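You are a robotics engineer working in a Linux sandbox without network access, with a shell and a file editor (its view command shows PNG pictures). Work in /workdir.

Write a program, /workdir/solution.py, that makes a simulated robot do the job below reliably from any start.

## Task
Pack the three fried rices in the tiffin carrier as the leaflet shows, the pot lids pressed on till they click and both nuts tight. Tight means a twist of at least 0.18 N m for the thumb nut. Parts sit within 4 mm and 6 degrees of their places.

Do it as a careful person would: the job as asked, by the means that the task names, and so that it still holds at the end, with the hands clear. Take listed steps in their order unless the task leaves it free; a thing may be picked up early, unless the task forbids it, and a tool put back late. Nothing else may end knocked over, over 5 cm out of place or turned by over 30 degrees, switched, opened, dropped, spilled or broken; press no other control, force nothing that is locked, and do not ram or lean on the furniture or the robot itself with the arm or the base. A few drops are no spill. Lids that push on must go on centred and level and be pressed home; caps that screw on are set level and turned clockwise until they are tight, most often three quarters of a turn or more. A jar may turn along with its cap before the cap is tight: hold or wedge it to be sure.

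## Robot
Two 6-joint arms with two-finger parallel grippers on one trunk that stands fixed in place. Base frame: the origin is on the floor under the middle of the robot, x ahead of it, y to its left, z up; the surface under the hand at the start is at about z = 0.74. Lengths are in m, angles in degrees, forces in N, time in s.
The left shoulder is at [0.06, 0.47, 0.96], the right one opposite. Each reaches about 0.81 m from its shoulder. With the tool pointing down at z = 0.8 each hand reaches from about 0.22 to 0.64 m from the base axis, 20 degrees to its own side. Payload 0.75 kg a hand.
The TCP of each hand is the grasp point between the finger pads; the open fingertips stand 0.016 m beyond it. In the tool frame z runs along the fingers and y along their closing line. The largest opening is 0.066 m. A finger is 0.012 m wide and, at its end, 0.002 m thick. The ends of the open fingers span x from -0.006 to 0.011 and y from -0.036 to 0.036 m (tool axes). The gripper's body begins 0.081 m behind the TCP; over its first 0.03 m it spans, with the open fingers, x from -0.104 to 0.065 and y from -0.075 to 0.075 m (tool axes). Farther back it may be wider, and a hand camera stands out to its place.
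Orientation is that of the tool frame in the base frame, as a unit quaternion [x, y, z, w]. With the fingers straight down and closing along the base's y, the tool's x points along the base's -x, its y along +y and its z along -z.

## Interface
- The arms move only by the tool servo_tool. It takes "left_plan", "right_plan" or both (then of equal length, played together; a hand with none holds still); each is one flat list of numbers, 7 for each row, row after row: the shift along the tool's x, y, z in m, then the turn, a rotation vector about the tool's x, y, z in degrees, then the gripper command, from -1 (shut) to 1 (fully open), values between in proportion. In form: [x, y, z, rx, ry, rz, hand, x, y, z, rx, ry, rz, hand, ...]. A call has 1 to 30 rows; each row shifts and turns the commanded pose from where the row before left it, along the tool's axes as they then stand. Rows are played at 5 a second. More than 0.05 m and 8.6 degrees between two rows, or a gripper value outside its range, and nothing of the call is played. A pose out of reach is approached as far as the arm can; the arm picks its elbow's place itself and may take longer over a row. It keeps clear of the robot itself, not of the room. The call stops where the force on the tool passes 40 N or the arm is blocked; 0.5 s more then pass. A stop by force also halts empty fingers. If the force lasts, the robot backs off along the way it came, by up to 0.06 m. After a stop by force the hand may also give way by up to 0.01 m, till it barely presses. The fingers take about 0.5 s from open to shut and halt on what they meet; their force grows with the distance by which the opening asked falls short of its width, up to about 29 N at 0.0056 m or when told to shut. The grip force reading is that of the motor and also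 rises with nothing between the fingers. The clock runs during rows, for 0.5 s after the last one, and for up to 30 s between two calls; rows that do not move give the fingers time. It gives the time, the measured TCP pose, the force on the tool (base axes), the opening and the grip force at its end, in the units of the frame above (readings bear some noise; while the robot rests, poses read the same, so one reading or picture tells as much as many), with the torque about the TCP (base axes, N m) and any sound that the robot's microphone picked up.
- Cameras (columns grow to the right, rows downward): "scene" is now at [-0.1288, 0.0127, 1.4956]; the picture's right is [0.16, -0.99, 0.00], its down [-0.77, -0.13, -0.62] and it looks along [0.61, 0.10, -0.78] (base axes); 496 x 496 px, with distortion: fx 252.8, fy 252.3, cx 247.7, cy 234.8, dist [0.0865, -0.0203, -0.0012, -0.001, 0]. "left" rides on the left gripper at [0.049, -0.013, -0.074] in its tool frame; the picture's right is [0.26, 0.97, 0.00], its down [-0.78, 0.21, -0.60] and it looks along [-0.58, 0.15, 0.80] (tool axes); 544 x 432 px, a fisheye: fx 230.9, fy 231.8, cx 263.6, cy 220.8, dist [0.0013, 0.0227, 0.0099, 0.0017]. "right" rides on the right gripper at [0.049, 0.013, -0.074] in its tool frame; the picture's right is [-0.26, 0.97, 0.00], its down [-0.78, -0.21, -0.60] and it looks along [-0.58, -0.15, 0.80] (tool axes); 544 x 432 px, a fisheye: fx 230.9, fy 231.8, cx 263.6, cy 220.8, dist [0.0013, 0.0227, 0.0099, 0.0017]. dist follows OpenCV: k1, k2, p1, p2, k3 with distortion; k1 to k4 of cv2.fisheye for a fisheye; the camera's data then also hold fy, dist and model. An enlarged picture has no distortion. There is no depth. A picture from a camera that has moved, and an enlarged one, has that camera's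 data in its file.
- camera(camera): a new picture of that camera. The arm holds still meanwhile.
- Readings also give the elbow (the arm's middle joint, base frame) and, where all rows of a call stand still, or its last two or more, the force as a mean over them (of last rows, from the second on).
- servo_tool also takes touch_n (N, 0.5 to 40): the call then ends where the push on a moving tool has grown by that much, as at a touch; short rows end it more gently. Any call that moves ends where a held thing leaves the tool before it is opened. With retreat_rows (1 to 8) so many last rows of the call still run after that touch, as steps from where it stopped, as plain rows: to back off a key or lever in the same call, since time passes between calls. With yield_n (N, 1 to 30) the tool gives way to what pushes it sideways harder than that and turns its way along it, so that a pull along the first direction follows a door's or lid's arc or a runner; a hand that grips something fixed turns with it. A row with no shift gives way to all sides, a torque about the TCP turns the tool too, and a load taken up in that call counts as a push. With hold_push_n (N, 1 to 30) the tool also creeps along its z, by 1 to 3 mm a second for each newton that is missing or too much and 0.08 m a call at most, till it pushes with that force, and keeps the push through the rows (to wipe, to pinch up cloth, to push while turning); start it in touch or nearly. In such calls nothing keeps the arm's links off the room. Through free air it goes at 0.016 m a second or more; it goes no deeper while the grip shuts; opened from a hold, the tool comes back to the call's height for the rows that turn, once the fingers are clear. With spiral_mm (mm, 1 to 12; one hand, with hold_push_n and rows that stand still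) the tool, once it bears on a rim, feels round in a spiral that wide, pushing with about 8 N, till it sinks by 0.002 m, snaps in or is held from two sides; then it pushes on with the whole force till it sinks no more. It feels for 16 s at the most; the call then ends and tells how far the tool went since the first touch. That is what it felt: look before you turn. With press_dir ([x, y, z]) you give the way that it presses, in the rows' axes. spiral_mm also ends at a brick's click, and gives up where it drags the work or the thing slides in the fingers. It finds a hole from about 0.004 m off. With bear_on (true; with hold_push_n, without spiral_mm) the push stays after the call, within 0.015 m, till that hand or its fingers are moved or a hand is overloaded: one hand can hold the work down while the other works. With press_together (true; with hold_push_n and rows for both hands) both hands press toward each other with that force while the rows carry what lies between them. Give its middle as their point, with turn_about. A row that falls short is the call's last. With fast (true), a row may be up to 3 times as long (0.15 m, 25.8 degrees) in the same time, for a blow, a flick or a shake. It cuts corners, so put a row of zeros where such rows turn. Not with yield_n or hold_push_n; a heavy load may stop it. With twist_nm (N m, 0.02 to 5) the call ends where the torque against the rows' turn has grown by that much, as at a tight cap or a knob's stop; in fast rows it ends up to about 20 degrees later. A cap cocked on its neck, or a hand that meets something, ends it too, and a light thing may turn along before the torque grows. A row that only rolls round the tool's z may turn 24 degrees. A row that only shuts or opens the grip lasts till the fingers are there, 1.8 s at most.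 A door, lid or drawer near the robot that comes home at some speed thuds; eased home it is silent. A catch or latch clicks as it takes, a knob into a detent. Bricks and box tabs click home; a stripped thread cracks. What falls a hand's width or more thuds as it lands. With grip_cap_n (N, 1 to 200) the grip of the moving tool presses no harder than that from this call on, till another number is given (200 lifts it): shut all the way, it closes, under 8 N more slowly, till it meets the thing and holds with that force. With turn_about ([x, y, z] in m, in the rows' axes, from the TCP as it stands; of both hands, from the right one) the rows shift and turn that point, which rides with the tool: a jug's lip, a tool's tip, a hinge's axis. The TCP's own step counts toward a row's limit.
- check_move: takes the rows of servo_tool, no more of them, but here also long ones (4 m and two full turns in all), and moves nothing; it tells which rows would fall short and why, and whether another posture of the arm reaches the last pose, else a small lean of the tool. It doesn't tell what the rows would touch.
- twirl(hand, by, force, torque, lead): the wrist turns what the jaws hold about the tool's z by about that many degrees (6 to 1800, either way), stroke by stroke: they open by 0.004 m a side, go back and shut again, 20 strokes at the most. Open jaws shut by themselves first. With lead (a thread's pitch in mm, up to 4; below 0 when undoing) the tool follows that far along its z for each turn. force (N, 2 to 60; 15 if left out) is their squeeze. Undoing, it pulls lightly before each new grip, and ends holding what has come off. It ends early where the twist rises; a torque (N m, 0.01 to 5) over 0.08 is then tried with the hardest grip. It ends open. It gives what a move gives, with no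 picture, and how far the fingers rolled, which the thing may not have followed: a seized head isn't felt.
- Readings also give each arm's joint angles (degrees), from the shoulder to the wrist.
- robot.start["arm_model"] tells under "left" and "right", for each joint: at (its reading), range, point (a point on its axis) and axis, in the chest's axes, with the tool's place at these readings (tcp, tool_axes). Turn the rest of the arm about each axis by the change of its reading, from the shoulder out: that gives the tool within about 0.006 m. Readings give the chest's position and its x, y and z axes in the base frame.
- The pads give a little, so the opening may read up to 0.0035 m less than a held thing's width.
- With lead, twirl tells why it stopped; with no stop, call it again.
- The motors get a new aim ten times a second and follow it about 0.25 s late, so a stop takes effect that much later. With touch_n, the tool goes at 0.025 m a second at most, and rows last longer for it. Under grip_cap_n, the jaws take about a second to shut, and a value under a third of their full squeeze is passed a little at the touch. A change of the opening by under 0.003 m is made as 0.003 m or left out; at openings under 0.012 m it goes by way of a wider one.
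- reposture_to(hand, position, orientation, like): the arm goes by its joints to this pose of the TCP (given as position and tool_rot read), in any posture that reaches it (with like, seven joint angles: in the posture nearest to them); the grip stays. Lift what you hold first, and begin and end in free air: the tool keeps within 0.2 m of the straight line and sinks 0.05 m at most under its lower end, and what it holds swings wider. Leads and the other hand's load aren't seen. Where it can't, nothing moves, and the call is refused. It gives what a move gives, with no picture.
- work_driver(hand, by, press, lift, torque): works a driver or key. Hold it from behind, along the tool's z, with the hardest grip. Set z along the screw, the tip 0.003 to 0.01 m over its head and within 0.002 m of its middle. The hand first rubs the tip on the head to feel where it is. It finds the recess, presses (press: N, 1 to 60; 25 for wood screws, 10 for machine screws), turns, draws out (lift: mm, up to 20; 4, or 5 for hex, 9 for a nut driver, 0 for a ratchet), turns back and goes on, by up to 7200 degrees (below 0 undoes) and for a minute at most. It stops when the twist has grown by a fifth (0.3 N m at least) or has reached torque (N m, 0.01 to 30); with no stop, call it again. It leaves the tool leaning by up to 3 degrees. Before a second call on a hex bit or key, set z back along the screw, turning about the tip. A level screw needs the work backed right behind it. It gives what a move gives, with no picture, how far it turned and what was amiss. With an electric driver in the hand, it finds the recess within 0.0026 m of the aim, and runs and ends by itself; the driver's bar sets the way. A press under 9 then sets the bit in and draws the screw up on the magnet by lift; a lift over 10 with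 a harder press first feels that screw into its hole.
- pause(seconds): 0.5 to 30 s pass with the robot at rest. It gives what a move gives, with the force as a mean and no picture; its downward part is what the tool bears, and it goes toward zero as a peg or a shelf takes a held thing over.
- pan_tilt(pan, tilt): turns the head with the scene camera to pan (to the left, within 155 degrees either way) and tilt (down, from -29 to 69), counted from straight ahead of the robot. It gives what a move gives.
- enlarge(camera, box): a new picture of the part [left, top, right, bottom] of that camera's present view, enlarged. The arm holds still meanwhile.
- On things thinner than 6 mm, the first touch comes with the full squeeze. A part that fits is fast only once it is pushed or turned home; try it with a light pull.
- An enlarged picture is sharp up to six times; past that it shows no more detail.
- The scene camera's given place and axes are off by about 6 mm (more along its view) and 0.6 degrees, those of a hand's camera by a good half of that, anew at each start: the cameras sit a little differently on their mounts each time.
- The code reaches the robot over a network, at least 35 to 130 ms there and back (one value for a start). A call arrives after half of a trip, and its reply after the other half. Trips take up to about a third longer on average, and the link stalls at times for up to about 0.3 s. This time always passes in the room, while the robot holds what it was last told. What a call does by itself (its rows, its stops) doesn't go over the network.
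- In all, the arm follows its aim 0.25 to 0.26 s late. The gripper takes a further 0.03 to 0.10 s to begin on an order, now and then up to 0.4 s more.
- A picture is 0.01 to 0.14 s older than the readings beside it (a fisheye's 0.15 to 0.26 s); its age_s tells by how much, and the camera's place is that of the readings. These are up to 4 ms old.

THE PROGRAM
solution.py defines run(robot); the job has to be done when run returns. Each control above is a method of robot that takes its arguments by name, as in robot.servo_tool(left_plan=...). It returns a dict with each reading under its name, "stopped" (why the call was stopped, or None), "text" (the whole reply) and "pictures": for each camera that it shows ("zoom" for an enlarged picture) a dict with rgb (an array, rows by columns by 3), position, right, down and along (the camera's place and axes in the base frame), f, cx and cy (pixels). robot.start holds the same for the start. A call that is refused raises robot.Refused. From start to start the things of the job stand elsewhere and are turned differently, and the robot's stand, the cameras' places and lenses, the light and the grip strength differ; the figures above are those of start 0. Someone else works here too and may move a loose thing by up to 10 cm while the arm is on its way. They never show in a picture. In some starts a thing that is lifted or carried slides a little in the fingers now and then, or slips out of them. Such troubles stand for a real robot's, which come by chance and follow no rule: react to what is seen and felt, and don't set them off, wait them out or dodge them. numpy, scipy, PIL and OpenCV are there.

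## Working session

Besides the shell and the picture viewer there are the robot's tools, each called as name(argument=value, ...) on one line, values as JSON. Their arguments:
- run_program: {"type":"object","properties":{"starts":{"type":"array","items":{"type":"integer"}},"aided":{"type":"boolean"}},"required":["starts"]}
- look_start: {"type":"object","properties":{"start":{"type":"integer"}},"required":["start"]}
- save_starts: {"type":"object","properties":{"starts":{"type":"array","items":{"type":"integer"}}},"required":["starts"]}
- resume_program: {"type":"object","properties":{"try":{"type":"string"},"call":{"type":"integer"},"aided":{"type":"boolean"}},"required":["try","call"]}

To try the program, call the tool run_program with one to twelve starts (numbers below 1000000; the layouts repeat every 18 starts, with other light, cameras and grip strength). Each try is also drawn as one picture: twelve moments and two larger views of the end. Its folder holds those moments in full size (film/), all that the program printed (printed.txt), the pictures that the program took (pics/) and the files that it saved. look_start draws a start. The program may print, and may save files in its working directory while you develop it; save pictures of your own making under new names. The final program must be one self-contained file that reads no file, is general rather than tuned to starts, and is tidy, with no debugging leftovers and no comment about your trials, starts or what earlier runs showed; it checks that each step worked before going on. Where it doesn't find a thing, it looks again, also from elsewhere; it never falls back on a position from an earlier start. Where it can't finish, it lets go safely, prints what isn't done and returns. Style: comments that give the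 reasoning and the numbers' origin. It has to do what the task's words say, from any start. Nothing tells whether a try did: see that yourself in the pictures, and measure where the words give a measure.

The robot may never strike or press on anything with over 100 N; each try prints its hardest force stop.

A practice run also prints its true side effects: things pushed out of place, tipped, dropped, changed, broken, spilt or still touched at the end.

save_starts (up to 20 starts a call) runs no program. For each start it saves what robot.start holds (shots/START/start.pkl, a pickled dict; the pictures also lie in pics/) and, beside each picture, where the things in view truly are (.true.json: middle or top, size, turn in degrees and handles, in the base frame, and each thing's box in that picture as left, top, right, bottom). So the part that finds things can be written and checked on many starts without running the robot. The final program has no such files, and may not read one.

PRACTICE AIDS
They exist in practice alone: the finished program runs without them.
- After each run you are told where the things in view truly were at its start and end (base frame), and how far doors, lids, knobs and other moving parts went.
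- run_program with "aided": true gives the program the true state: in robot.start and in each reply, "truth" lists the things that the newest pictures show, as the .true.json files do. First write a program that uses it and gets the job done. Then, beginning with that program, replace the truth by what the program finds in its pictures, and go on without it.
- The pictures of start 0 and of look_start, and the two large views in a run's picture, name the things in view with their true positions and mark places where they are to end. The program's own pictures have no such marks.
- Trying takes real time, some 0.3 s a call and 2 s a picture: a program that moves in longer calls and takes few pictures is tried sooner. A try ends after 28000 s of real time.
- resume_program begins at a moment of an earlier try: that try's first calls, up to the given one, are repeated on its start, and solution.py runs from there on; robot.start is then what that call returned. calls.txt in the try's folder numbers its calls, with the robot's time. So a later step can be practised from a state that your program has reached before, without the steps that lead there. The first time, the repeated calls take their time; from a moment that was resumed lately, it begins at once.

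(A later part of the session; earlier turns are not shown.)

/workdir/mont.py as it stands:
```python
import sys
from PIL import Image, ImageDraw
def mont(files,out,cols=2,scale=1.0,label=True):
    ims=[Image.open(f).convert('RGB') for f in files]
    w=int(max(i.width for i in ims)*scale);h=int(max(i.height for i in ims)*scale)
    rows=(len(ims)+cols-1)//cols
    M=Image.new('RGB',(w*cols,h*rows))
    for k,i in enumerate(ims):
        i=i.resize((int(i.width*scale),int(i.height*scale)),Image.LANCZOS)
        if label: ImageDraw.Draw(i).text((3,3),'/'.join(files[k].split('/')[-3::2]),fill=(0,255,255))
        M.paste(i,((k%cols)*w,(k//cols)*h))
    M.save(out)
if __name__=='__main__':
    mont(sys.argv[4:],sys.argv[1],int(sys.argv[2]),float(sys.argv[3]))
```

View /workdir/tmp/a.png

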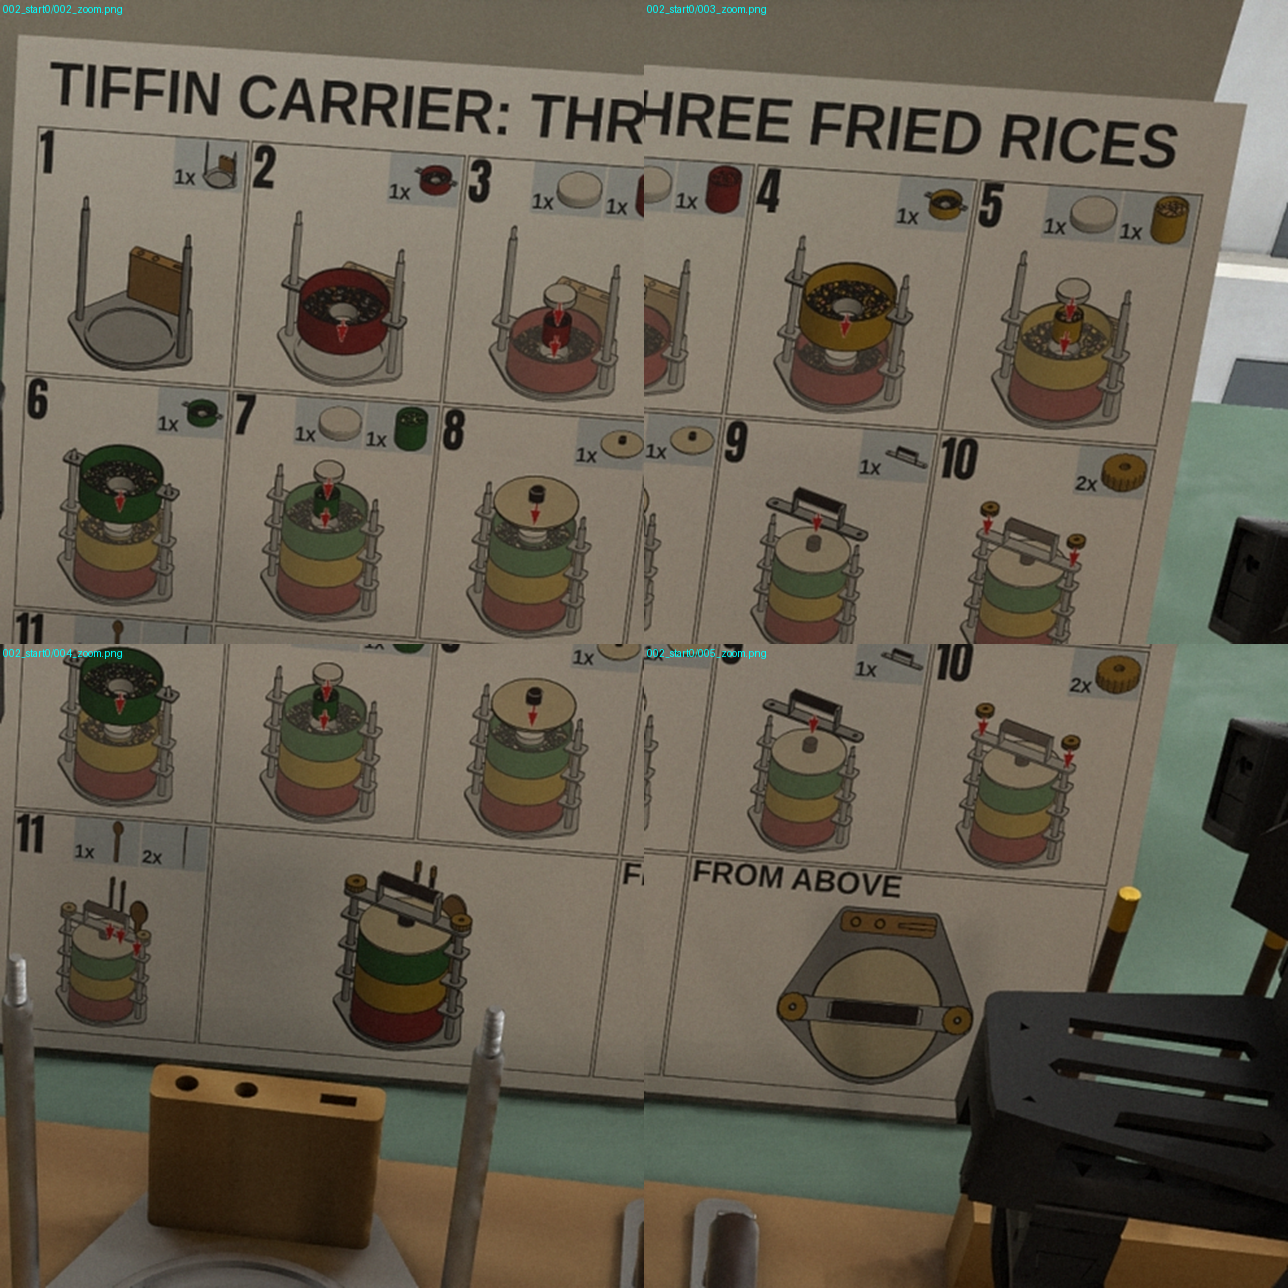

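View /workdir/tmp/b.png

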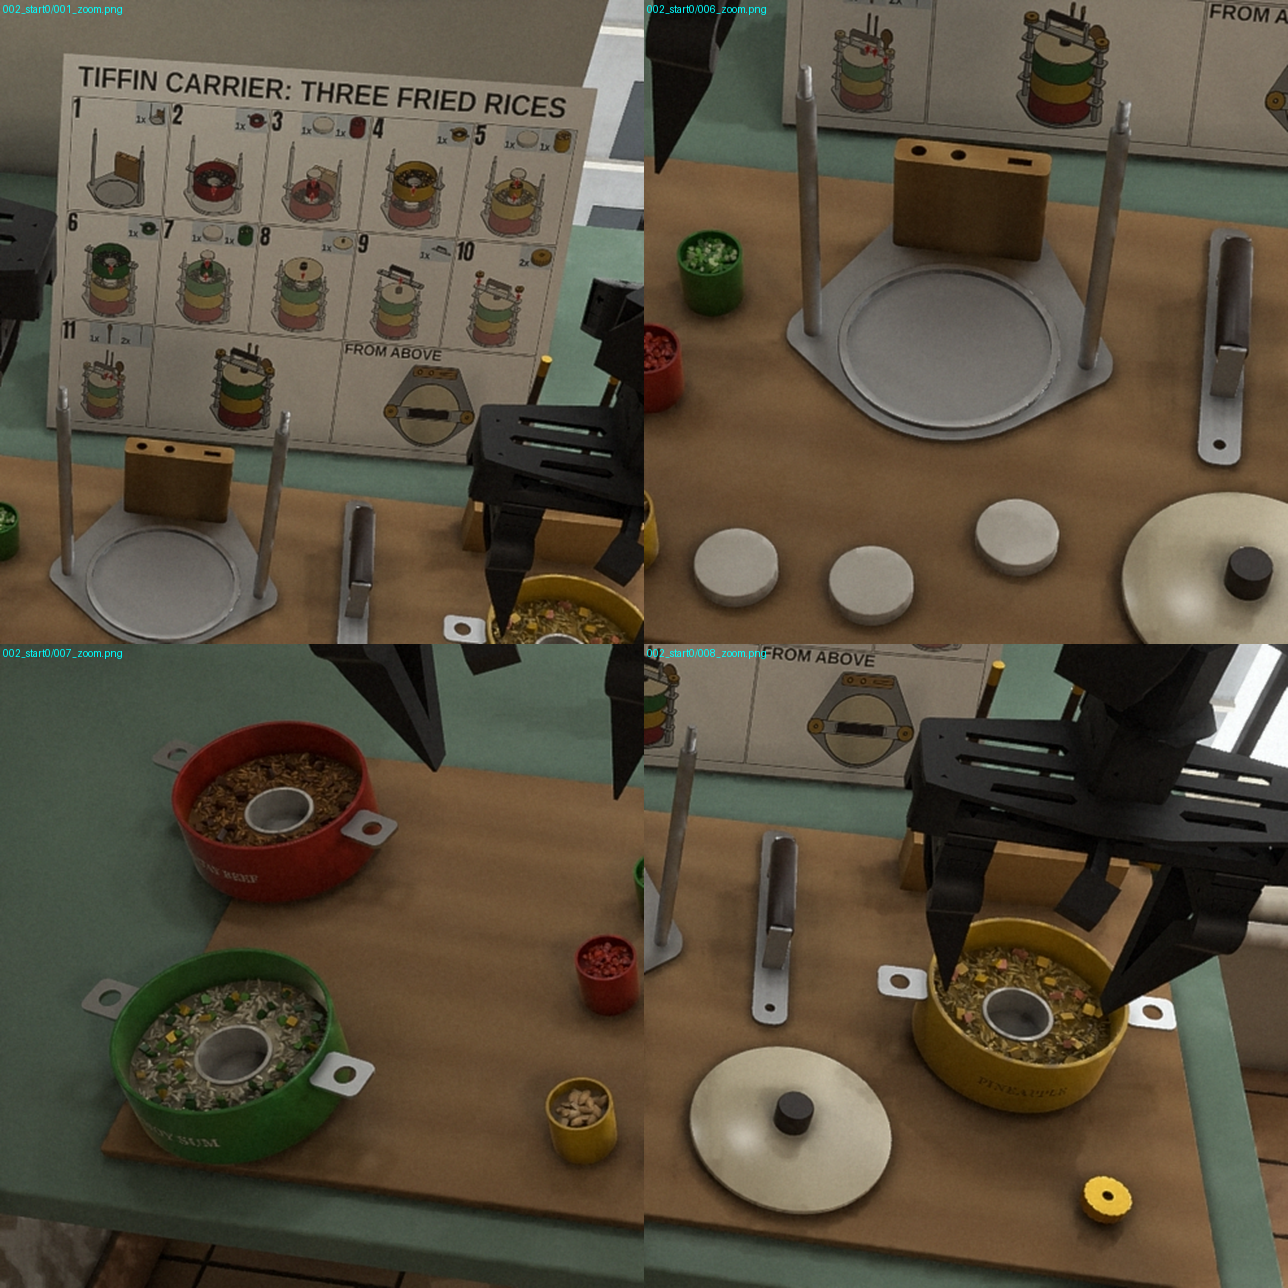

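```bash
cd /workdir; cat > lay.py <<'E'
import pickle,json,glob
for s in range(18):
    d=pickle.load(open(f'shots/{s}/start.pkl','rb'))
    th={}
    for c in ('scene','left','right'):
        for t in json.load(open(f'shots/{s}/pics/000_{c}.true.json'))['things']:
            th[(t['name'],tuple(t['centre']))]=t
    print('==',s,d['left_position'],d['right_position'],d['head pan, tilt'],d['pictures']['scene']['position'],d['chest position'])
    print('; '.join(f"{t['name']} {t['centre']} {t['yaw']:.0f}"+(f" tilt{t['tilt']}" if t['tilt'] else '') for k,t in sorted(th.items())).replace('garnish ','').replace('travel ','').replace('bamboo rice ','').replace('carrier ','').replace('thumb ',''))
E
python3 lay.py; python3 mont.py tmp/a.png 3 1 shots/{0,1,2,3,4,5,6,7,8}/pics/000_scene.png; python3 mont.py tmp/b.png 3 1 shots/{9,10,11,12,13,14,15,16,17}/pics/000_scene.png
```

```text
== 0 [0.3014, 0.1866, 1.1117] [0.3214, -0.1489, 1.0166] [9.3, 51.5] [-0.1288  0.0127  1.4956] [0.0001, -0.0002, 0.9599]
paddle [0.637, -0.275, 0.824] -90 tilt1; handle [0.574, -0.07, 0.771] 0; lid [0.404, -0.085, 0.764] -90; green pot [0.565, 0.217, 0.766] -128; green tier [0.391, 0.426, 0.774] 78; pot lid [0.379, 0.097, 0.754] -90; pot lid [0.379, 0.165, 0.754] -90; pot lid [0.42, 0.029, 0.754] 111; red pot [0.49, 0.235, 0.766] -166; red tier [0.586, 0.472, 0.774] 73; nut [0.38, -0.267, 0.756] 1; nut [0.683, -0.332, 0.749] 151 tilt15; chopstick [0.639, -0.225, 0.839] -90; chopstick [0.639, -0.175, 0.839] -90; yellow pot [0.383, 0.224, 0.766] 116; yellow tier [0.499, -0.22, 0.774] -90
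== 1 [0.2776, 0.0839, 1.0674] [0.3713, -0.1918, 1.0195] [1.8, 60.1] [-0.1376  0.0022  1.4845] [-0.0001, 0.0, 0.9601]
paddle [0.537, -0.325, 0.824] -90 tilt1; handle [0.474, -0.12, 0.771] 0; lid [0.304, -0.135, 0.764] -90; green pot [0.475, 0.166, 0.766] -170; green tier [0.28, 0.343, 0.774] -132; pot lid [0.279, 0.047, 0.754] -90; pot lid [0.279, 0.115, 0.754] -90; pot lid [0.309, -0.012, 0.754] -13; red pot [0.346, 0.176, 0.766] 47; red tier [0.526, 0.403, 0.774] 176; nut [0.243, -0.35, 0.756] 142; nut [0.297, -0.372, 0.756] -146; chopstick [0.539, -0.275, 0.839] -90; chopstick [0.539, -0.225, 0.839] -90; yellow pot [0.219, 0.176, 0.762] -85 tilt20; yellow tier [0.399, -0.27, 0.774] -90
== 2 [0.336, 0.1125, 0.9852] [0.3289, -0.1304, 0.9862] [6.8, 56.9] [-0.1343  0.0087  1.4883] [0.0002, -0.0, 0.9601]
paddle [0.587, -0.325, 0.824] -90 tilt1; handle [0.524, -0.12, 0.771] 0; lid [0.354, -0.135, 0.764] -90; green pot [0.39, 0.1, 0.766] 48; green tier [0.361, 0.356, 0.774] 9; pot lid [0.294, 0.02, 0.754] -93; pot lid [0.329, 0.115, 0.754] -90; pot lid [0.375, -0.016, 0.754] -56; red pot [0.573, 0.161, 0.766] -14; red tier [0.575, 0.349, 0.774] -95; nut [0.276, -0.33, 0.751] -57 tilt47; nut [0.335, -0.235, 0.756] 37; chopstick [0.589, -0.275, 0.839] -90; chopstick [0.589, -0.225, 0.839] -90; yellow pot [0.306, 0.173, 0.766] -169; yellow tier [0.449, -0.27, 0.774] -90
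== 3 [0.3152, 0.162, 1.0638] [0.3162, -0.16, 1.0893] [7.3, 49.4] [-0.1262  0.0104  1.4986] [0.0001, 0.0002, 0.96]
paddle [0.537, -0.325, 0.824] -90 tilt1; handle [0.493, -0.1, 0.771] 179; lid [0.304, -0.135, 0.764] -90; green pot [0.518, 0.176, 0.766] -112; green tier [0.264, 0.353, 0.774] 71; pot lid [0.279, -0.021, 0.754] -90; pot lid [0.279, 0.047, 0.754] -90; pot lid [0.314, 0.12, 0.754] 47; red pot [0.354, 0.19, 0.766] -90; red tier [0.531, 0.365, 0.774] 57; nut [0.297, -0.35, 0.756] -2; tiffin frame [0.458, 0.03, 0.843] -90; chopstick [0.539, -0.275, 0.839] -90; chopstick [0.539, -0.225, 0.839] -90; yellow pot [0.39, 0.321, 0.766] 83; yellow tier [0.399, -0.27, 0.774] -90
== 4 [0.2629, 0.1228, 1.0723] [0.3393, -0.1013, 1.0313] [8.4, 62.7] [-0.1416  0.0096  1.4813] [-0.0002, -0.0001, 0.9602]
paddle [0.537, -0.275, 0.824] -90 tilt1; handle [0.474, -0.07, 0.771] 0; lid [0.304, -0.085, 0.764] -90; green pot [0.455, 0.261, 0.766] -176; green tier [0.274, 0.405, 0.774] -60; pot lid [0.248, 0.033, 0.754] -16; pot lid [0.327, 0.076, 0.754] 78; pot lid [0.536, 0.281, 0.754] -165; red pot [0.369, 0.244, 0.766] 11; red tier [0.49, 0.41, 0.774] -5; nut [0.227, -0.288, 0.752] 25 tilt52; nut [0.242, -0.213, 0.756] -27; chopstick [0.539, -0.225, 0.839] -90; chopstick [0.539, -0.175, 0.839] -90; yellow pot [0.272, 0.202, 0.766] 118; yellow tier [0.399, -0.22, 0.774] -90
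== 5 [0.337, 0.1085, 0.9851] [0.2708, -0.1039, 1.0613] [2.2, 43.9] [-0.1207  0.0033  1.5065] [-0.0001, 0.0001, 0.96]
paddle [0.587, -0.325, 0.824] -90 tilt1; handle [0.524, -0.12, 0.771] 0; lid [0.354, -0.135, 0.764] -90; green pot [0.411, 0.164, 0.766] -166; green tier [0.431, 0.331, 0.774] -77; pot lid [0.285, 0.046, 0.754] -4; pot lid [0.329, -0.021, 0.754] -90; pot lid [0.352, 0.047, 0.754] -75; red pot [0.536, 0.162, 0.766] -43; red tier [0.636, 0.334, 0.773] -4 tilt8; nut [0.313, -0.334, 0.756] -160; tiffin board [0.454, 0.03, 0.767] -90; chopstick [0.589, -0.275, 0.839] -90; chopstick [0.589, -0.225, 0.839] -90; yellow pot [0.348, 0.135, 0.766] -67; yellow tier [0.449, -0.27, 0.774] -90
== 6 [0.2747, 0.0939, 1.0674] [0.3639, -0.2064, 1.0186] [3.0, 51.8] [-0.1281  0.0042  1.4952] [0.0001, -0.0, 0.96]
paddle [0.587, -0.325, 0.824] -90 tilt1; handle [0.524, -0.12, 0.771] 0; lid [0.354, -0.135, 0.764] -90; green pot [0.491, 0.158, 0.766] 85; green tier [0.369, 0.33, 0.774] -90; pot lid [0.335, -0.247, 0.754] -60; pot lid [0.393, -0.007, 0.754] -90; pot lid [0.602, 0.168, 0.754] 141; red pot [0.404, 0.19, 0.766] -90; red tier [0.559, 0.425, 0.774] 55; nut [0.294, -0.348, 0.756] -136; nut [0.346, -0.372, 0.756] -5; chopstick [0.589, -0.275, 0.839] -90; chopstick [0.589, -0.225, 0.839] -90; yellow pot [0.321, 0.207, 0.766] -90; yellow tier [0.449, -0.27, 0.774] -90
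== 7 [0.323, 0.1442, 1.0221] [0.3185, -0.1548, 1.0289] [1.5, 52.1] [-0.1284  0.0021  1.4948] [-0.0, 0.0, 0.9601]
paddle [0.587, -0.325, 0.824] -90 tilt1; handle [0.524, -0.12, 0.771] 0; lid [0.354, -0.135, 0.764] -90; green pot [0.563, 0.163, 0.766] -5; green tier [0.369, 0.33, 0.774] -90; pot lid [0.281, -0.02, 0.753] 102 tilt26; pot lid [0.358, 0.165, 0.754] 163; pot lid [0.36, 0.019, 0.754] 31; red pot [0.417, 0.169, 0.766] -96; red tier [0.568, 0.372, 0.774] 60; nut [0.327, -0.389, 0.749] 119 tilt15; nut [0.554, -0.347, 0.756] -71; chopstick [0.589, -0.275, 0.839] -90; chopstick [0.589, -0.225, 0.839] -90; yellow pot [0.293, 0.194, 0.766] -150; yellow tier [0.449, -0.27, 0.774] -90
== 8 [0.4473, 0.3017, 1.015] [0.3595, -0.6766, 1.0477] [11.8, 41.7] [-0.1206  0.018   1.5099] [-0.0, -0.0, 0.9599]
paddle [0.637, -0.225, 0.824] -90 tilt1; handle [0.574, -0.02, 0.771] 0; lid [0.404, -0.035, 0.764] -90; green pot [0.57, 0.26, 0.766] -20; green tier [0.418, 0.451, 0.774] -96; pot lid [0.35, 0.141, 0.754] 119; pot lid [0.379, 0.079, 0.754] -90; pot lid [0.42, 0.221, 0.754] -119; red pot [0.454, 0.29, 0.766] -90; red tier [0.586, 0.459, 0.774] 79; nut [0.395, -0.287, 0.752] 108 tilt53; nut [0.609, -0.289, 0.749] -152 tilt15; chopstick [0.639, -0.175, 0.839] -90; chopstick [0.639, -0.125, 0.839] -90; yellow pot [0.399, 0.291, 0.766] 82; yellow tier [0.499, -0.17, 0.774] -90
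== 9 [0.3831, 0.1672, 0.9859] [0.3998, -0.208, 0.9857] [3.7, 50.5] [-0.1268  0.0052  1.497 ] [-0.0, 0.0, 0.96]
paddle [0.637, -0.325, 0.824] -90 tilt1; handle [0.574, -0.12, 0.771] 0; lid [0.404, -0.135, 0.764] -90; green pot [0.568, 0.157, 0.766] -3; green tier [0.408, 0.399, 0.774] 98; pot lid [0.327, 0.125, 0.752] 92 tilt20; pot lid [0.367, 0.064, 0.754] -166; pot lid [0.432, 0.074, 0.754] 107; red pot [0.454, 0.19, 0.766] -90; red tier [0.623, 0.349, 0.774] -2; nut [0.334, -0.386, 0.752] 29 tilt51; nut [0.407, -0.368, 0.756] -93; chopstick [0.639, -0.275, 0.839] -90; chopstick [0.639, -0.225, 0.839] -90; yellow pot [0.517, 0.222, 0.766] 123; yellow tier [0.499, -0.27, 0.774] -90
== 10 [0.2629, 0.1234, 1.082] [0.2661, -0.1148, 1.0774] [7.2, 55.9] [-0.1331  0.0094  1.4897] [-0.0, 0.0001, 0.9599]
paddle [0.587, -0.325, 0.824] -90 tilt1; handle [0.524, -0.12, 0.771] 0; lid [0.354, -0.135, 0.764] -90; green pot [0.459, 0.19, 0.766] 108; green tier [0.36, 0.386, 0.774] 167; pot lid [0.329, -0.021, 0.754] -90; pot lid [0.329, 0.115, 0.754] -90; pot lid [0.383, 0.039, 0.754] -70; red pot [0.404, 0.19, 0.766] -90; red tier [0.616, 0.369, 0.774] -171; nut [0.275, 0.02, 0.749] -145 tilt15; nut [0.324, -0.271, 0.756] 139; chopstick [0.589, -0.275, 0.839] -90; chopstick [0.589, -0.225, 0.839] -90; yellow pot [0.304, 0.201, 0.766] 46; yellow tier [0.449, -0.27, 0.774] -90
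== 11 [0.3824, 0.1681, 0.9854] [0.3761, -0.1814, 0.9854] [9.3, 46.3] [-0.1238  0.0137  1.503 ] [0.0001, 0.0001, 0.96]
paddle [0.637, -0.275, 0.824] -90 tilt1; handle [0.574, -0.07, 0.771] 0; lid [0.404, -0.085, 0.764] -90; green pot [0.555, 0.23, 0.766] -144; green tier [0.412, 0.415, 0.774] -116; pot lid [0.34, 0.035, 0.754] -74; pot lid [0.344, 0.121, 0.754] -65; pot lid [0.417, 0.087, 0.754] 176; red pot [0.473, 0.253, 0.766] 79; red tier [0.627, 0.412, 0.774] 70; nut [0.328, -0.243, 0.752] 118 tilt57; nut [0.382, -0.344, 0.754] 7 tilt90; chopstick [0.639, -0.225, 0.839] -90; chopstick [0.639, -0.175, 0.839] -90; yellow pot [0.319, 0.233, 0.762] 65 tilt20; yellow tier [0.499, -0.22, 0.774] -90
== 12 [0.3186, 0.1552, 1.0413] [0.333, -0.1194, 0.9858] [10.1, 59.9] [-0.1383  0.0122  1.4846] [-0.0001, 0.0002, 0.9601]
paddle [0.537, -0.275, 0.824] -90 tilt1; handle [0.491, -0.201, 0.771] 88; lid [0.304, -0.085, 0.764] -90; green pot [0.511, 0.252, 0.766] -101; green tier [0.301, 0.403, 0.774] 65; pot lid [0.23, 0.032, 0.753] -85 tilt23; pot lid [0.25, 0.15, 0.754] -115; pot lid [0.258, 0.233, 0.754] 52; red pot [0.347, 0.224, 0.766] 66; red tier [0.489, 0.38, 0.774] -90; nut [0.225, -0.187, 0.751] 117 tilt46; nut [0.235, -0.246, 0.756] 166; chopstick [0.539, -0.225, 0.839] -90; chopstick [0.539, -0.175, 0.839] -90; yellow pot [0.336, 0.103, 0.766] 64; yellow tier [0.399, -0.22, 0.774] -90
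== 13 [0.3671, 0.265, 1.0132] [0.3409, -0.0953, 0.985] [9.2, 43.2] [-0.1211  0.0138  1.5076] [-0.0, -0.0001, 0.96]
paddle [0.587, -0.275, 0.824] -90 tilt1; handle [0.524, -0.07, 0.771] 0; lid [0.354, -0.085, 0.764] -90; green pot [0.553, 0.217, 0.766] 146; green tier [0.346, 0.457, 0.774] 121; pot lid [0.315, 0.18, 0.754] -52; pot lid [0.36, 0.038, 0.754] -176; pot lid [0.376, 0.111, 0.754] 29; red pot [0.393, 0.253, 0.766] -128; red tier [0.584, 0.434, 0.774] 79; nut [0.275, -0.319, 0.749] 95 tilt15; nut [0.356, -0.196, 0.756] -171; chopstick [0.589, -0.225, 0.839] -90; chopstick [0.589, -0.175, 0.839] -90; yellow pot [0.29, 0.294, 0.766] 139; yellow tier [0.449, -0.22, 0.774] -90
== 14 [0.3367, 0.1113, 1.0205] [0.261, -0.1262, 1.0906] [6.5, 47.9] [-0.1247  0.0094  1.5007] [-0.0, 0.0, 0.96]
paddle [0.587, -0.325, 0.824] -90 tilt1; handle [0.538, -0.121, 0.771] 169; lid [0.354, -0.135, 0.764] -90; green pot [0.536, 0.207, 0.766] 0; green tier [0.34, 0.397, 0.774] 130; pot lid [0.297, 0.153, 0.754] 59; pot lid [0.304, 0.019, 0.754] 100; pot lid [0.375, -0.015, 0.754] 23; red pot [0.414, 0.19, 0.766] -21; red tier [0.599, 0.357, 0.774] 174; nut [0.276, -0.267, 0.751] -162 tilt45; nut [0.309, -0.363, 0.756] -33; chopstick [0.589, -0.275, 0.839] -90; chopstick [0.589, -0.225, 0.839] -90; yellow pot [0.386, 0.106, 0.766] -77; yellow tier [0.449, -0.27, 0.774] -90
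== 15 [0.3493, 0.2309, 1.0681] [0.28, -0.0768, 1.0507] [17.3, 58.2] [-0.1385  0.0214  1.4867] [-0.0001, -0.0001, 0.9601]
paddle [0.587, -0.225, 0.824] -90 tilt1; handle [0.524, -0.02, 0.771] 0; lid [0.354, -0.035, 0.764] -90; green pot [0.479, 0.29, 0.766] -90; green tier [0.345, 0.495, 0.774] 80; pot lid [0.288, 0.213, 0.754] -11; pot lid [0.329, 0.079, 0.754] -90; pot lid [0.366, 0.179, 0.754] 17; red pot [0.564, 0.267, 0.766] -16; red tier [0.561, 0.468, 0.774] 28; nut [0.318, -0.256, 0.756] 104; nut [0.354, -0.205, 0.756] 74; chopstick [0.589, -0.175, 0.839] -90; chopstick [0.589, -0.125, 0.839] -90; yellow pot [0.364, 0.333, 0.766] 74; yellow tier [0.449, -0.17, 0.774] -90
== 16 [0.3189, 0.1539, 1.0162] [0.2771, -0.0853, 1.0597] [6.4, 56.0] [-0.1332  0.0083  1.4895] [0.0001, -0.0002, 0.9597]
paddle [0.587, -0.325, 0.824] -90 tilt1; handle [0.524, -0.12, 0.771] 0; lid [0.354, -0.135, 0.764] -90; green pot [0.44, 0.202, 0.766] 142; green tier [0.371, 0.411, 0.774] 94; pot lid [0.279, 0.19, 0.753] 141 tilt22; pot lid [0.363, -0.011, 0.754] 143; pot lid [0.389, 0.067, 0.754] 111; red pot [0.539, 0.185, 0.766] 82; red tier [0.629, 0.369, 0.773] -74 tilt9; nut [0.294, -0.33, 0.756] -118; nut [0.356, -0.387, 0.751] 114 tilt51; chopstick [0.589, -0.275, 0.839] -90; chopstick [0.589, -0.225, 0.839] -90; yellow pot [0.481, 0.284, 0.766] -137; yellow tier [0.449, -0.27, 0.774] -90
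== 17 [0.3263, 0.1395, 1.0571] [0.3158, -0.1612, 1.1075] [6.7, 52.7] [-0.1296  0.009   1.4939] [0.0, 0.0, 0.9601]
paddle [0.537, -0.325, 0.824] -90 tilt1; handle [0.474, -0.12, 0.771] 0; lid [0.304, -0.135, 0.764] -90; green pot [0.476, 0.162, 0.766] -87; green tier [0.299, 0.382, 0.774] 25; pot lid [0.268, 0.068, 0.754] 101; pot lid [0.279, -0.021, 0.754] -90; pot lid [0.425, 0.225, 0.754] -39; red pot [0.34, 0.131, 0.766] -169; red tier [0.584, 0.341, 0.773] -4 tilt9; nut [0.252, -0.379, 0.756] -164; nut [0.489, -0.326, 0.756] 162; chopstick [0.539, -0.275, 0.839] -90; chopstick [0.539, -0.225, 0.839] -90; yellow pot [0.279, 0.19, 0.766] -90; yellow tier [0.399, -0.27, 0.774] -90
```

View /workdir/tmp/a.png

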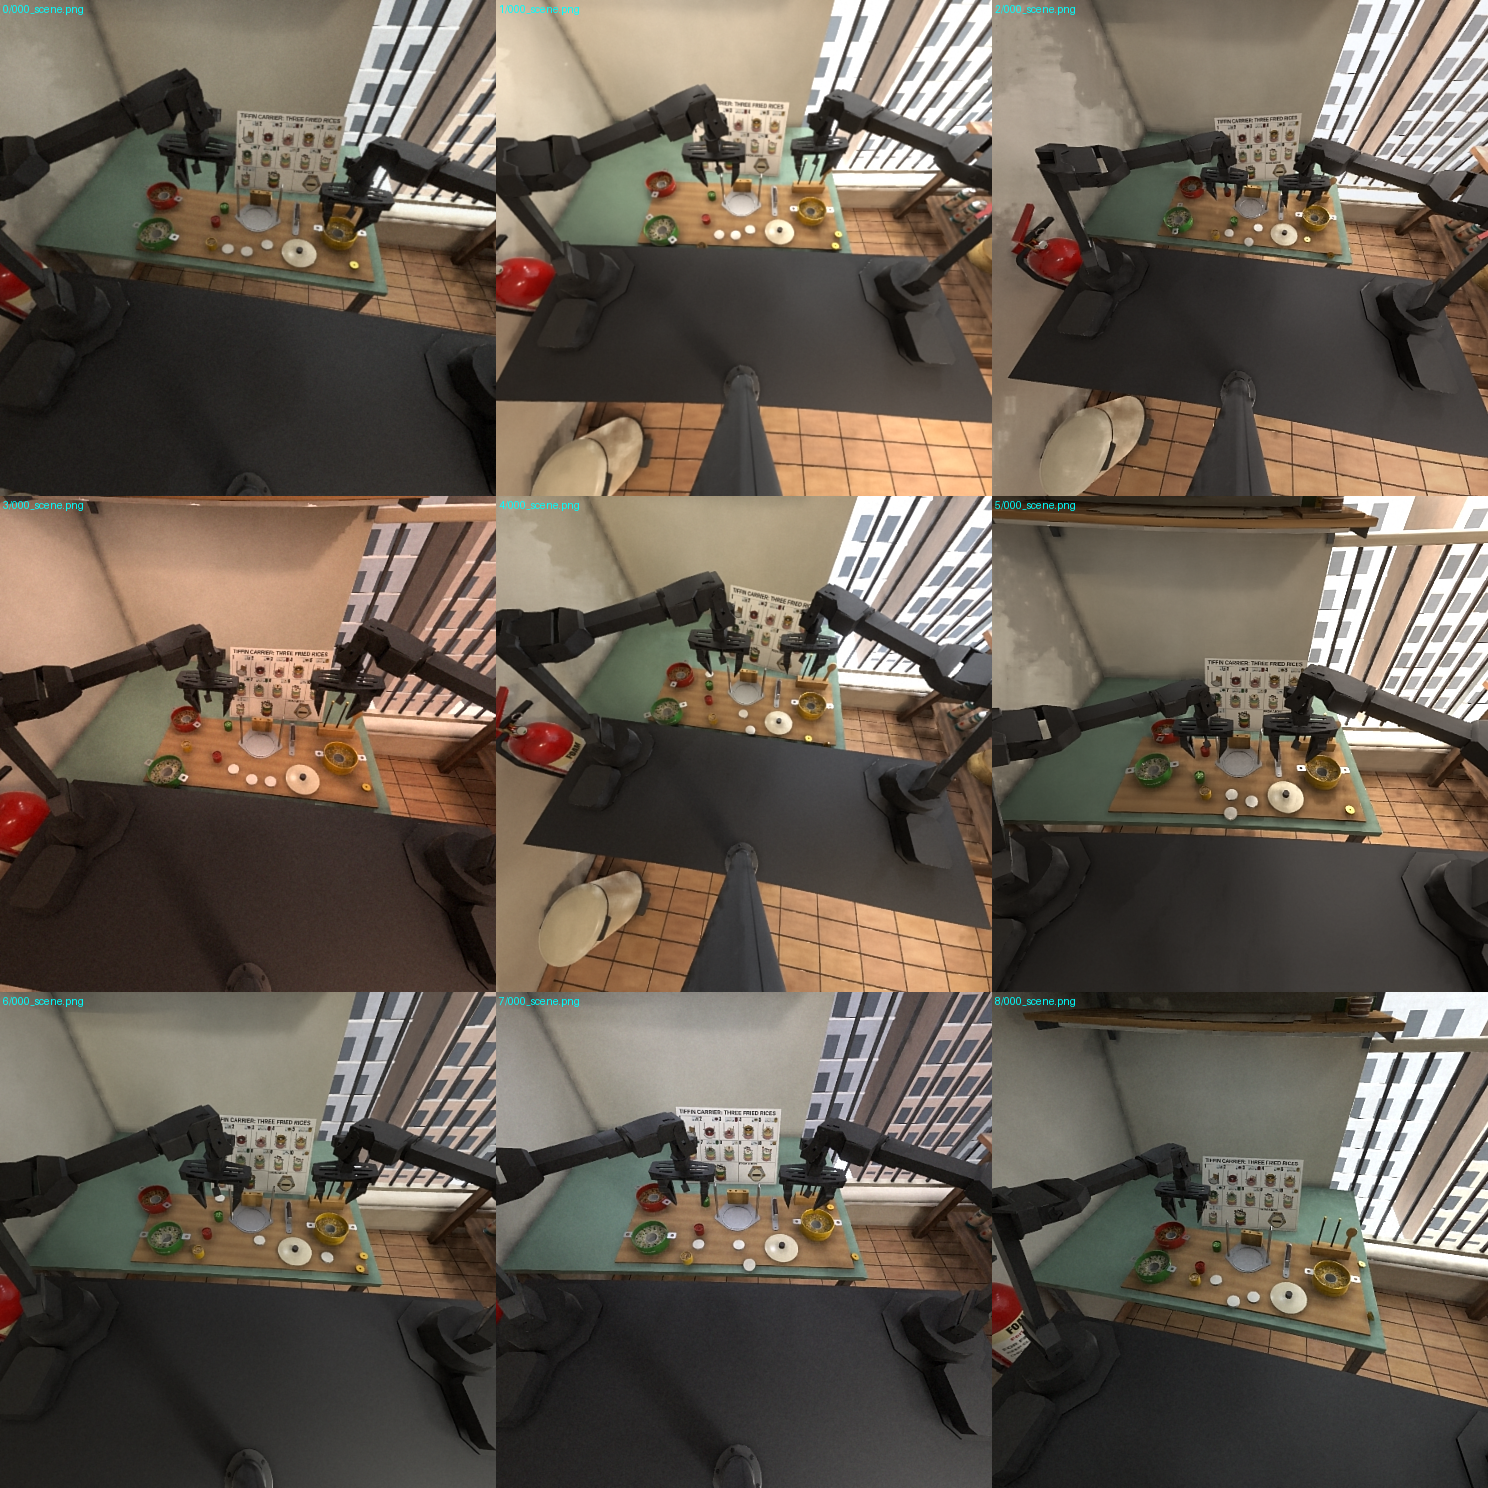

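View /workdir/tmp/b.png

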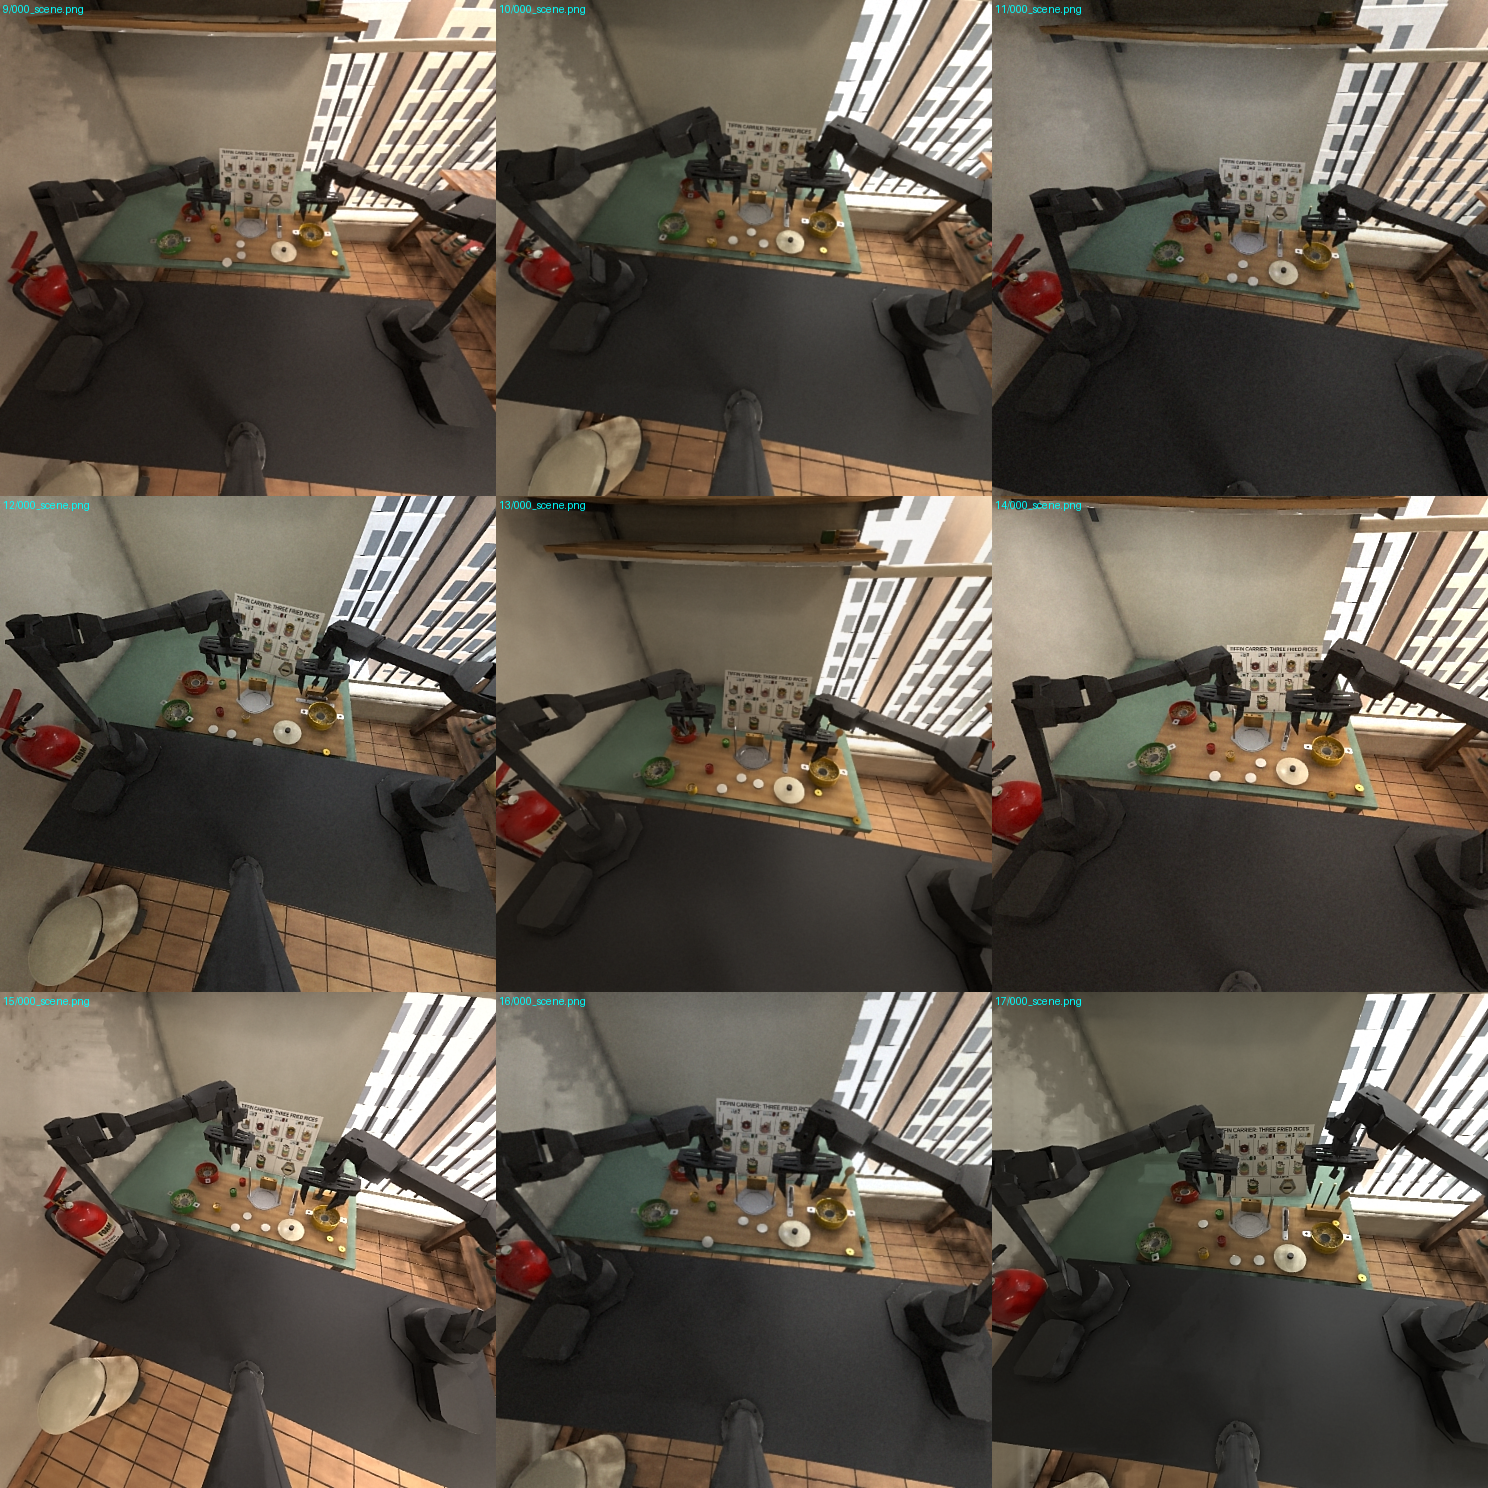

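```bash
cd /workdir; pip list 2>/dev/null | head -40; grep -h -A12 'tiffin' shots/3/pics/*.true.json | python3 -c "
import sys,json
for s in (3,5):
  for c in ('scene','left','right'):
    for t in json.load(open(f'shots/{s}/pics/000_{c}.true.json'))['things']:
        if 'tiffin' in t['name']: print(s,c,t)
"
python3 - <<'E'
import pickle,numpy as np
for s in range(18):
    d=pickle.load(open(f'/workdir/shots/{s}/start.pkl','rb'))
    p=d['pictures']
    print(s,[ (c,p[c]['rgb'].shape[:2],p[c]['f'],p[c]['cx'],p[c]['cy'],p[c].get('dist')) for c in ('scene','left')])
print(d.keys())
from scipy.spatial.transform import Rotation as R
for s in range(0,18,3):
    d=pickle.load(open(f'/workdir/shots/{s}/start.pkl','rb'))
    for h in ('left','right'):
        Rt=R.from_quat(d[h+'_tool_rot']).as_matrix();p=d['pictures'][h]
        print(s,h,(Rt.T@(p['position']-d[h+'_position'])).round(4),(Rt.T@p['along']).round(3),(Rt.T@p['right']).round(3),p['f'],p['cx'],p['cy'])
E
```

```text
3 scene {'name': 'tiffin carrier frame', 'centre': [0.458, 0.03, 0.843], 'size': [0.179, 0.161, 0.188], 'yaw': -90.0, 'tilt': 0, 'foot_top_z': [0.749, 0.937], 'box': [238, 215, 285, 262]}
3 left {'name': 'tiffin carrier frame', 'centre': [0.458, 0.03, 0.843], 'size': [0.179, 0.161, 0.188], 'yaw': -90.0, 'tilt': 0, 'foot_top_z': [0.749, 0.937], 'box': [111, 125, 224, 237]}
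3 right {'name': 'tiffin carrier frame', 'centre': [0.458, 0.03, 0.843], 'size': [0.179, 0.161, 0.188], 'yaw': -90.0, 'tilt': 0, 'foot_top_z': [0.749, 0.937], 'box': [327, 105, 466, 182]}
5 scene {'name': 'tiffin carrier board', 'centre': [0.454, 0.03, 0.767], 'size': [0.82, 0.34, 0.054], 'yaw': -90.0, 'tilt': 0, 'foot_top_z': [0.74, 0.794], 'box': [116, 240, 374, 326]}
5 left {'name': 'tiffin carrier board', 'centre': [0.454, 0.03, 0.767], 'size': [0.82, 0.34, 0.054], 'yaw': -90.0, 'tilt': 0, 'foot_top_z': [0.74, 0.794], 'box': [-14, 6, 452, 270]}
5 right {'name': 'tiffin carrier board', 'centre': [0.454, 0.03, 0.767], 'size': [0.82, 0.34, 0.054], 'yaw': -90.0, 'tilt': 0, 'foot_top_z': [0.74, 0.794], 'box': [132, 64, 516, 286]}
0 [('scene', (496, 496), 252.8, 247.7, 234.8, array([ 0.0865, -0.0203, -0.0012, -0.001 ,  0.    ])), ('left', (432, 544), 230.9, 263.6, 220.8, array([0.0013, 0.0227, 0.0099, 0.0017]))]
1 [('scene', (496, 496), 202.8, 247.7, 234.8, array([ 0.0865, -0.0203, -0.0012, -0.001 ,  0.    ])), ('left', (432, 544), 230.9, 263.6, 220.8, array([0.0013, 0.0227, 0.0099, 0.0017]))]
2 [('scene', (496, 496), 189.5, 247.7, 234.8, array([ 0.0865, -0.0203, -0.0012, -0.001 ,  0.    ])), ('left', (432, 544), 230.9, 263.6, 220.8, array([0.0013, 0.0227, 0.0099, 0.0017]))]
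3 [('scene', (496, 496), 226.3, 247.7, 234.8, array([ 0.0865, -0.0203, -0.0012, -0.001 ,  0.    ])), ('left', (432, 544), 230.9, 263.6, 220.8, array([0.0013, 0.0227, 0.0099, 0.0017]))]
4 [('scene', (496, 496), 187.9, 247.7, 234.8, array([ 0.0865, -0.0203, -0.0012, -0.001 ,  0.    ])), ('left', (432, 544), 230.9, 263.6, 220.8, array([0.0013, 0.0227, 0.0099, 0.0017]))]
5 [('scene', (496, 496), 254.4, 247.7, 234.8, array([ 0.0865, -0.0203, -0.0012, -0.001 ,  0.    ])), ('left', (432, 544), 230.9, 263.6, 220.8, array([0.0013, 0.0227, 0.0099, 0.0017]))]
6 [('scene', (496, 496), 242.3, 247.7, 234.8, array([ 0.0865, -0.0203, -0.0012, -0.001 ,  0.    ])), ('left', (432, 544), 230.9, 263.6, 220.8, array([0.0013, 0.0227, 0.0099, 0.0017]))]
7 [('scene', (496, 496), 244.0, 247.7, 234.8, array([ 0.0865, -0.0203, -0.0012, -0.001 ,  0.    ])), ('left', (432, 544), 230.9, 263.6, 220.8, array([0.0013, 0.0227, 0.0099, 0.0017]))]
8 [('scene', (496, 496), 258.3, 247.7, 234.8, array([ 0.0865, -0.0203, -0.0012, -0.001 ,  0.    ])), ('left', (432, 544), 230.9, 263.6, 220.8, array([0.0013, 0.0227, 0.0099, 0.0017]))]
9 [('scene', (496, 496), 189.0, 247.7, 234.8, array([ 0.0865, -0.0203, -0.0012, -0.001 ,  0.    ])), ('left', (432, 544), 230.9, 263.6, 220.8, array([0.0013, 0.0227, 0.0099, 0.0017]))]
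10 [('scene', (496, 496), 194.7, 247.7, 234.8, array([ 0.0865, -0.0203, -0.0012, -0.001 ,  0.    ])), ('left', (432, 544), 230.9, 263.6, 220.8, array([0.0013, 0.0227, 0.0099, 0.0017]))]
11 [('scene', (496, 496), 211.8, 247.7, 234.8, array([ 0.0865, -0.0203, -0.0012, -0.001 ,  0.    ])), ('left', (432, 544), 230.9, 263.6, 220.8, array([0.0013, 0.0227, 0.0099, 0.0017]))]
12 [('scene', (496, 496), 195.0, 247.7, 234.8, array([ 0.0865, -0.0203, -0.0012, -0.001 ,  0.    ])), ('left', (432, 544), 230.9, 263.6, 220.8, array([0.0013, 0.0227, 0.0099, 0.0017]))]
13 [('scene', (496, 496), 210.6, 247.7, 234.8, array([ 0.0865, -0.0203, -0.0012, -0.001 ,  0.    ])), ('left', (432, 544), 230.9, 263.6, 220.8, array([0.0013, 0.0227, 0.0099, 0.0017]))]
14 [('scene', (496, 496), 223.5, 247.7, 234.8, array([ 0.0865, -0.0203, -0.0012, -0.001 ,  0.    ])), ('left', (432, 544), 230.9, 263.6, 220.8, array([0.0013, 0.0227, 0.0099, 0.0017]))]
15 [('scene', (496, 496), 188.7, 247.7, 234.8, array([ 0.0865, -0.0203, -0.0012, -0.001 ,  0.    ])), ('left', (432, 544), 230.9, 263.6, 220.8, array([0.0013, 0.0227, 0.0099, 0.0017]))]
16 [('scene', (496, 496), 227.7, 247.7, 234.8, array([ 0.0865, -0.0203, -0.0012, -0.001 ,  0.    ])), ('left', (432, 544), 230.9, 263.6, 220.8, array([0.0013, 0.0227, 0.0099, 0.0017]))]
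17 [('scene', (496, 496), 221.5, 247.7, 234.8, array([ 0.0865, -0.0203, -0.0012, -0.001 ,  0.    ])), ('left', (432, 544), 230.9, 263.6, 220.8, array([0.0013, 0.0227, 0.0099, 0.0017]))]
dict_keys(['stopped', 'text', 'time', 'left_position', 'left_tool_rot', 'left_contact_force', 'left_wrist_torque', 'left_width', 'left_finger_force', 'left_joint angles', 'left_elbow', 'right_position', 'right_tool_rot', 'right_contact_force', 'right_wrist_torque', 'right_width', 'right_finger_force', 'right_joint angles', 'right_elbow', 'chest position', 'chest axes', 'head pan, tilt', 'pictures', 'arm_model'])
0 left [ 0.0482 -0.0132 -0.0738] [-0.577  0.154  0.802] [ 0.257  0.966 -0.001] 230.9 263.6 220.8
0 right [ 0.0498  0.0128 -0.074 ] [-0.577 -0.151  0.803] [-0.254  0.967 -0.001] 230.9 263.6 220.8
3 left [ 0.0488 -0.0135 -0.0738] [-0.576  0.154  0.803] [ 0.256  0.967 -0.002] 230.9 263.6 220.8
3 right [ 0.0481  0.0138 -0.0738] [-0.575 -0.152  0.804] [-0.256  0.967  0.   ] 230.9 263.6 220.8
6 left [ 0.0494 -0.0133 -0.0737] [-0.577  0.155  0.802] [ 0.256  0.967 -0.002] 230.9 263.6 220.8
6 right [ 0.0478  0.0135 -0.0742] [-0.577 -0.152  0.803] [-0.256  0.967 -0.001] 230.9 263.6 220.8
9 left [ 0.0488 -0.0135 -0.0739] [-0.576  0.152  0.803] [ 0.254  0.967 -0.002] 230.9 263.6 220.8
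9 right [ 0.0484  0.014  -0.074 ] [-0.576 -0.154  0.803] [-0.258  0.966  0.   ] 230.9 263.6 220.8
12 left [ 0.0492 -0.0127 -0.0737] [-0.579  0.154  0.801] [ 0.257  0.967 -0.   ] 230.9 263.6 220.8
12 right [ 0.0475  0.0125 -0.074 ] [-0.578 -0.154  0.801] [-0.257  0.966  0.001] 230.9 263.6 220.8
15 left [ 0.0492 -0.0133 -0.0739] [-0.574  0.153  0.804] [ 0.257  0.967 -0.   ] 230.9 263.6 220.8
15 right [ 0.0483  0.0137 -0.0742] [-0.575 -0.154  0.804] [-0.256  0.967  0.002] 230.9 263.6 220.8
```

```bash
cd /workdir; cat > solution.py <<'E'
import numpy as np, pickle, time, os
from scipy.spatial.transform import Rotation as Rot
np.set_printoptions(precision=4,suppress=True,linewidth=150)
def pose(r,h):
    T=np.eye(4);T[:3,:3]=Rot.from_quat(r[h+'_tool_rot']).as_matrix();T[:3,3]=r[h+'_position'];return T
def show(tag,r,h):
    T=pose(r,h)
    print(tag,'t',r['time'],T[:3,3],(Rot.from_matrix(T[:3,:3]@np.diag([-1,1,-1.])).as_rotvec(degrees=True)).round(2),r[h+'_joint angles'],r[h+'_contact_force'],r['stopped'])
def run(robot):
    r=robot.start;h='left'
    show('start',r,h)
    t0=time.time()
    for i in range(3):
        r=robot.servo_tool(left_plan=[0,0,0,0,0,0,1]*2);show('zero',r,h)
    print(r['text'],list(r['pictures']),time.time()-t0)
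    r=robot.servo_tool(left_plan=[0,0,0.02,0,0,0,1]*5);show('down 0.1',r,h)
    for i in range(3):
        r=robot.servo_tool(left_plan=[0,0,0,0,0,0,1]*2);show('zero',r,h)
    r=robot.servo_tool(left_plan=[-0.02,0,0,0,0,0,1]*5);show('fwd 0.1',r,h)
    for i in range(2):
        r=robot.servo_tool(left_plan=[0,0,0,0,0,0,1]*2);show('zero',r,h)
    for ax in range(3):
      for sg in (1,-1):
        for i in range(6):
            row=[0,0,0,0,0,0,1];row[ax]=0.001*sg
            r=robot.servo_tool(left_plan=row);show(f'ax{ax} {sg}mm',r,h)
    r=robot.pause(seconds=2);show('pause',r,h);print(r['text'])
    print(time.time()-t0)
    r=robot.check_move(left_plan=[-0.1,0,0,0,0,0,1]*3);print(r['text'],r.keys())
    r=robot.camera(camera='left');print(r['text'],r.keys())
    r=robot.enlarge(camera='left',box=[200,150,330,280]);print(r['text'],r['pictures']['zoom']['rgb'].shape,{k:v for k,v in r['pictures']['zoom'].items() if k!='rgb'})
    r=robot.enlarge(camera='left',box=[50,100,200,220]);print(r['text'],r['pictures']['zoom']['rgb'].shape,{k:v for k,v in r['pictures']['zoom'].items() if k!='rgb'})
    r=robot.enlarge(camera='left',box=[100,50,450,330]);print(r['text'],r['pictures']['zoom']['rgb'].shape,{k:v for k,v in r['pictures']['zoom'].items() if k!='rgb'})
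    print(time.time()-t0)
E
```

```text
(no output)
```

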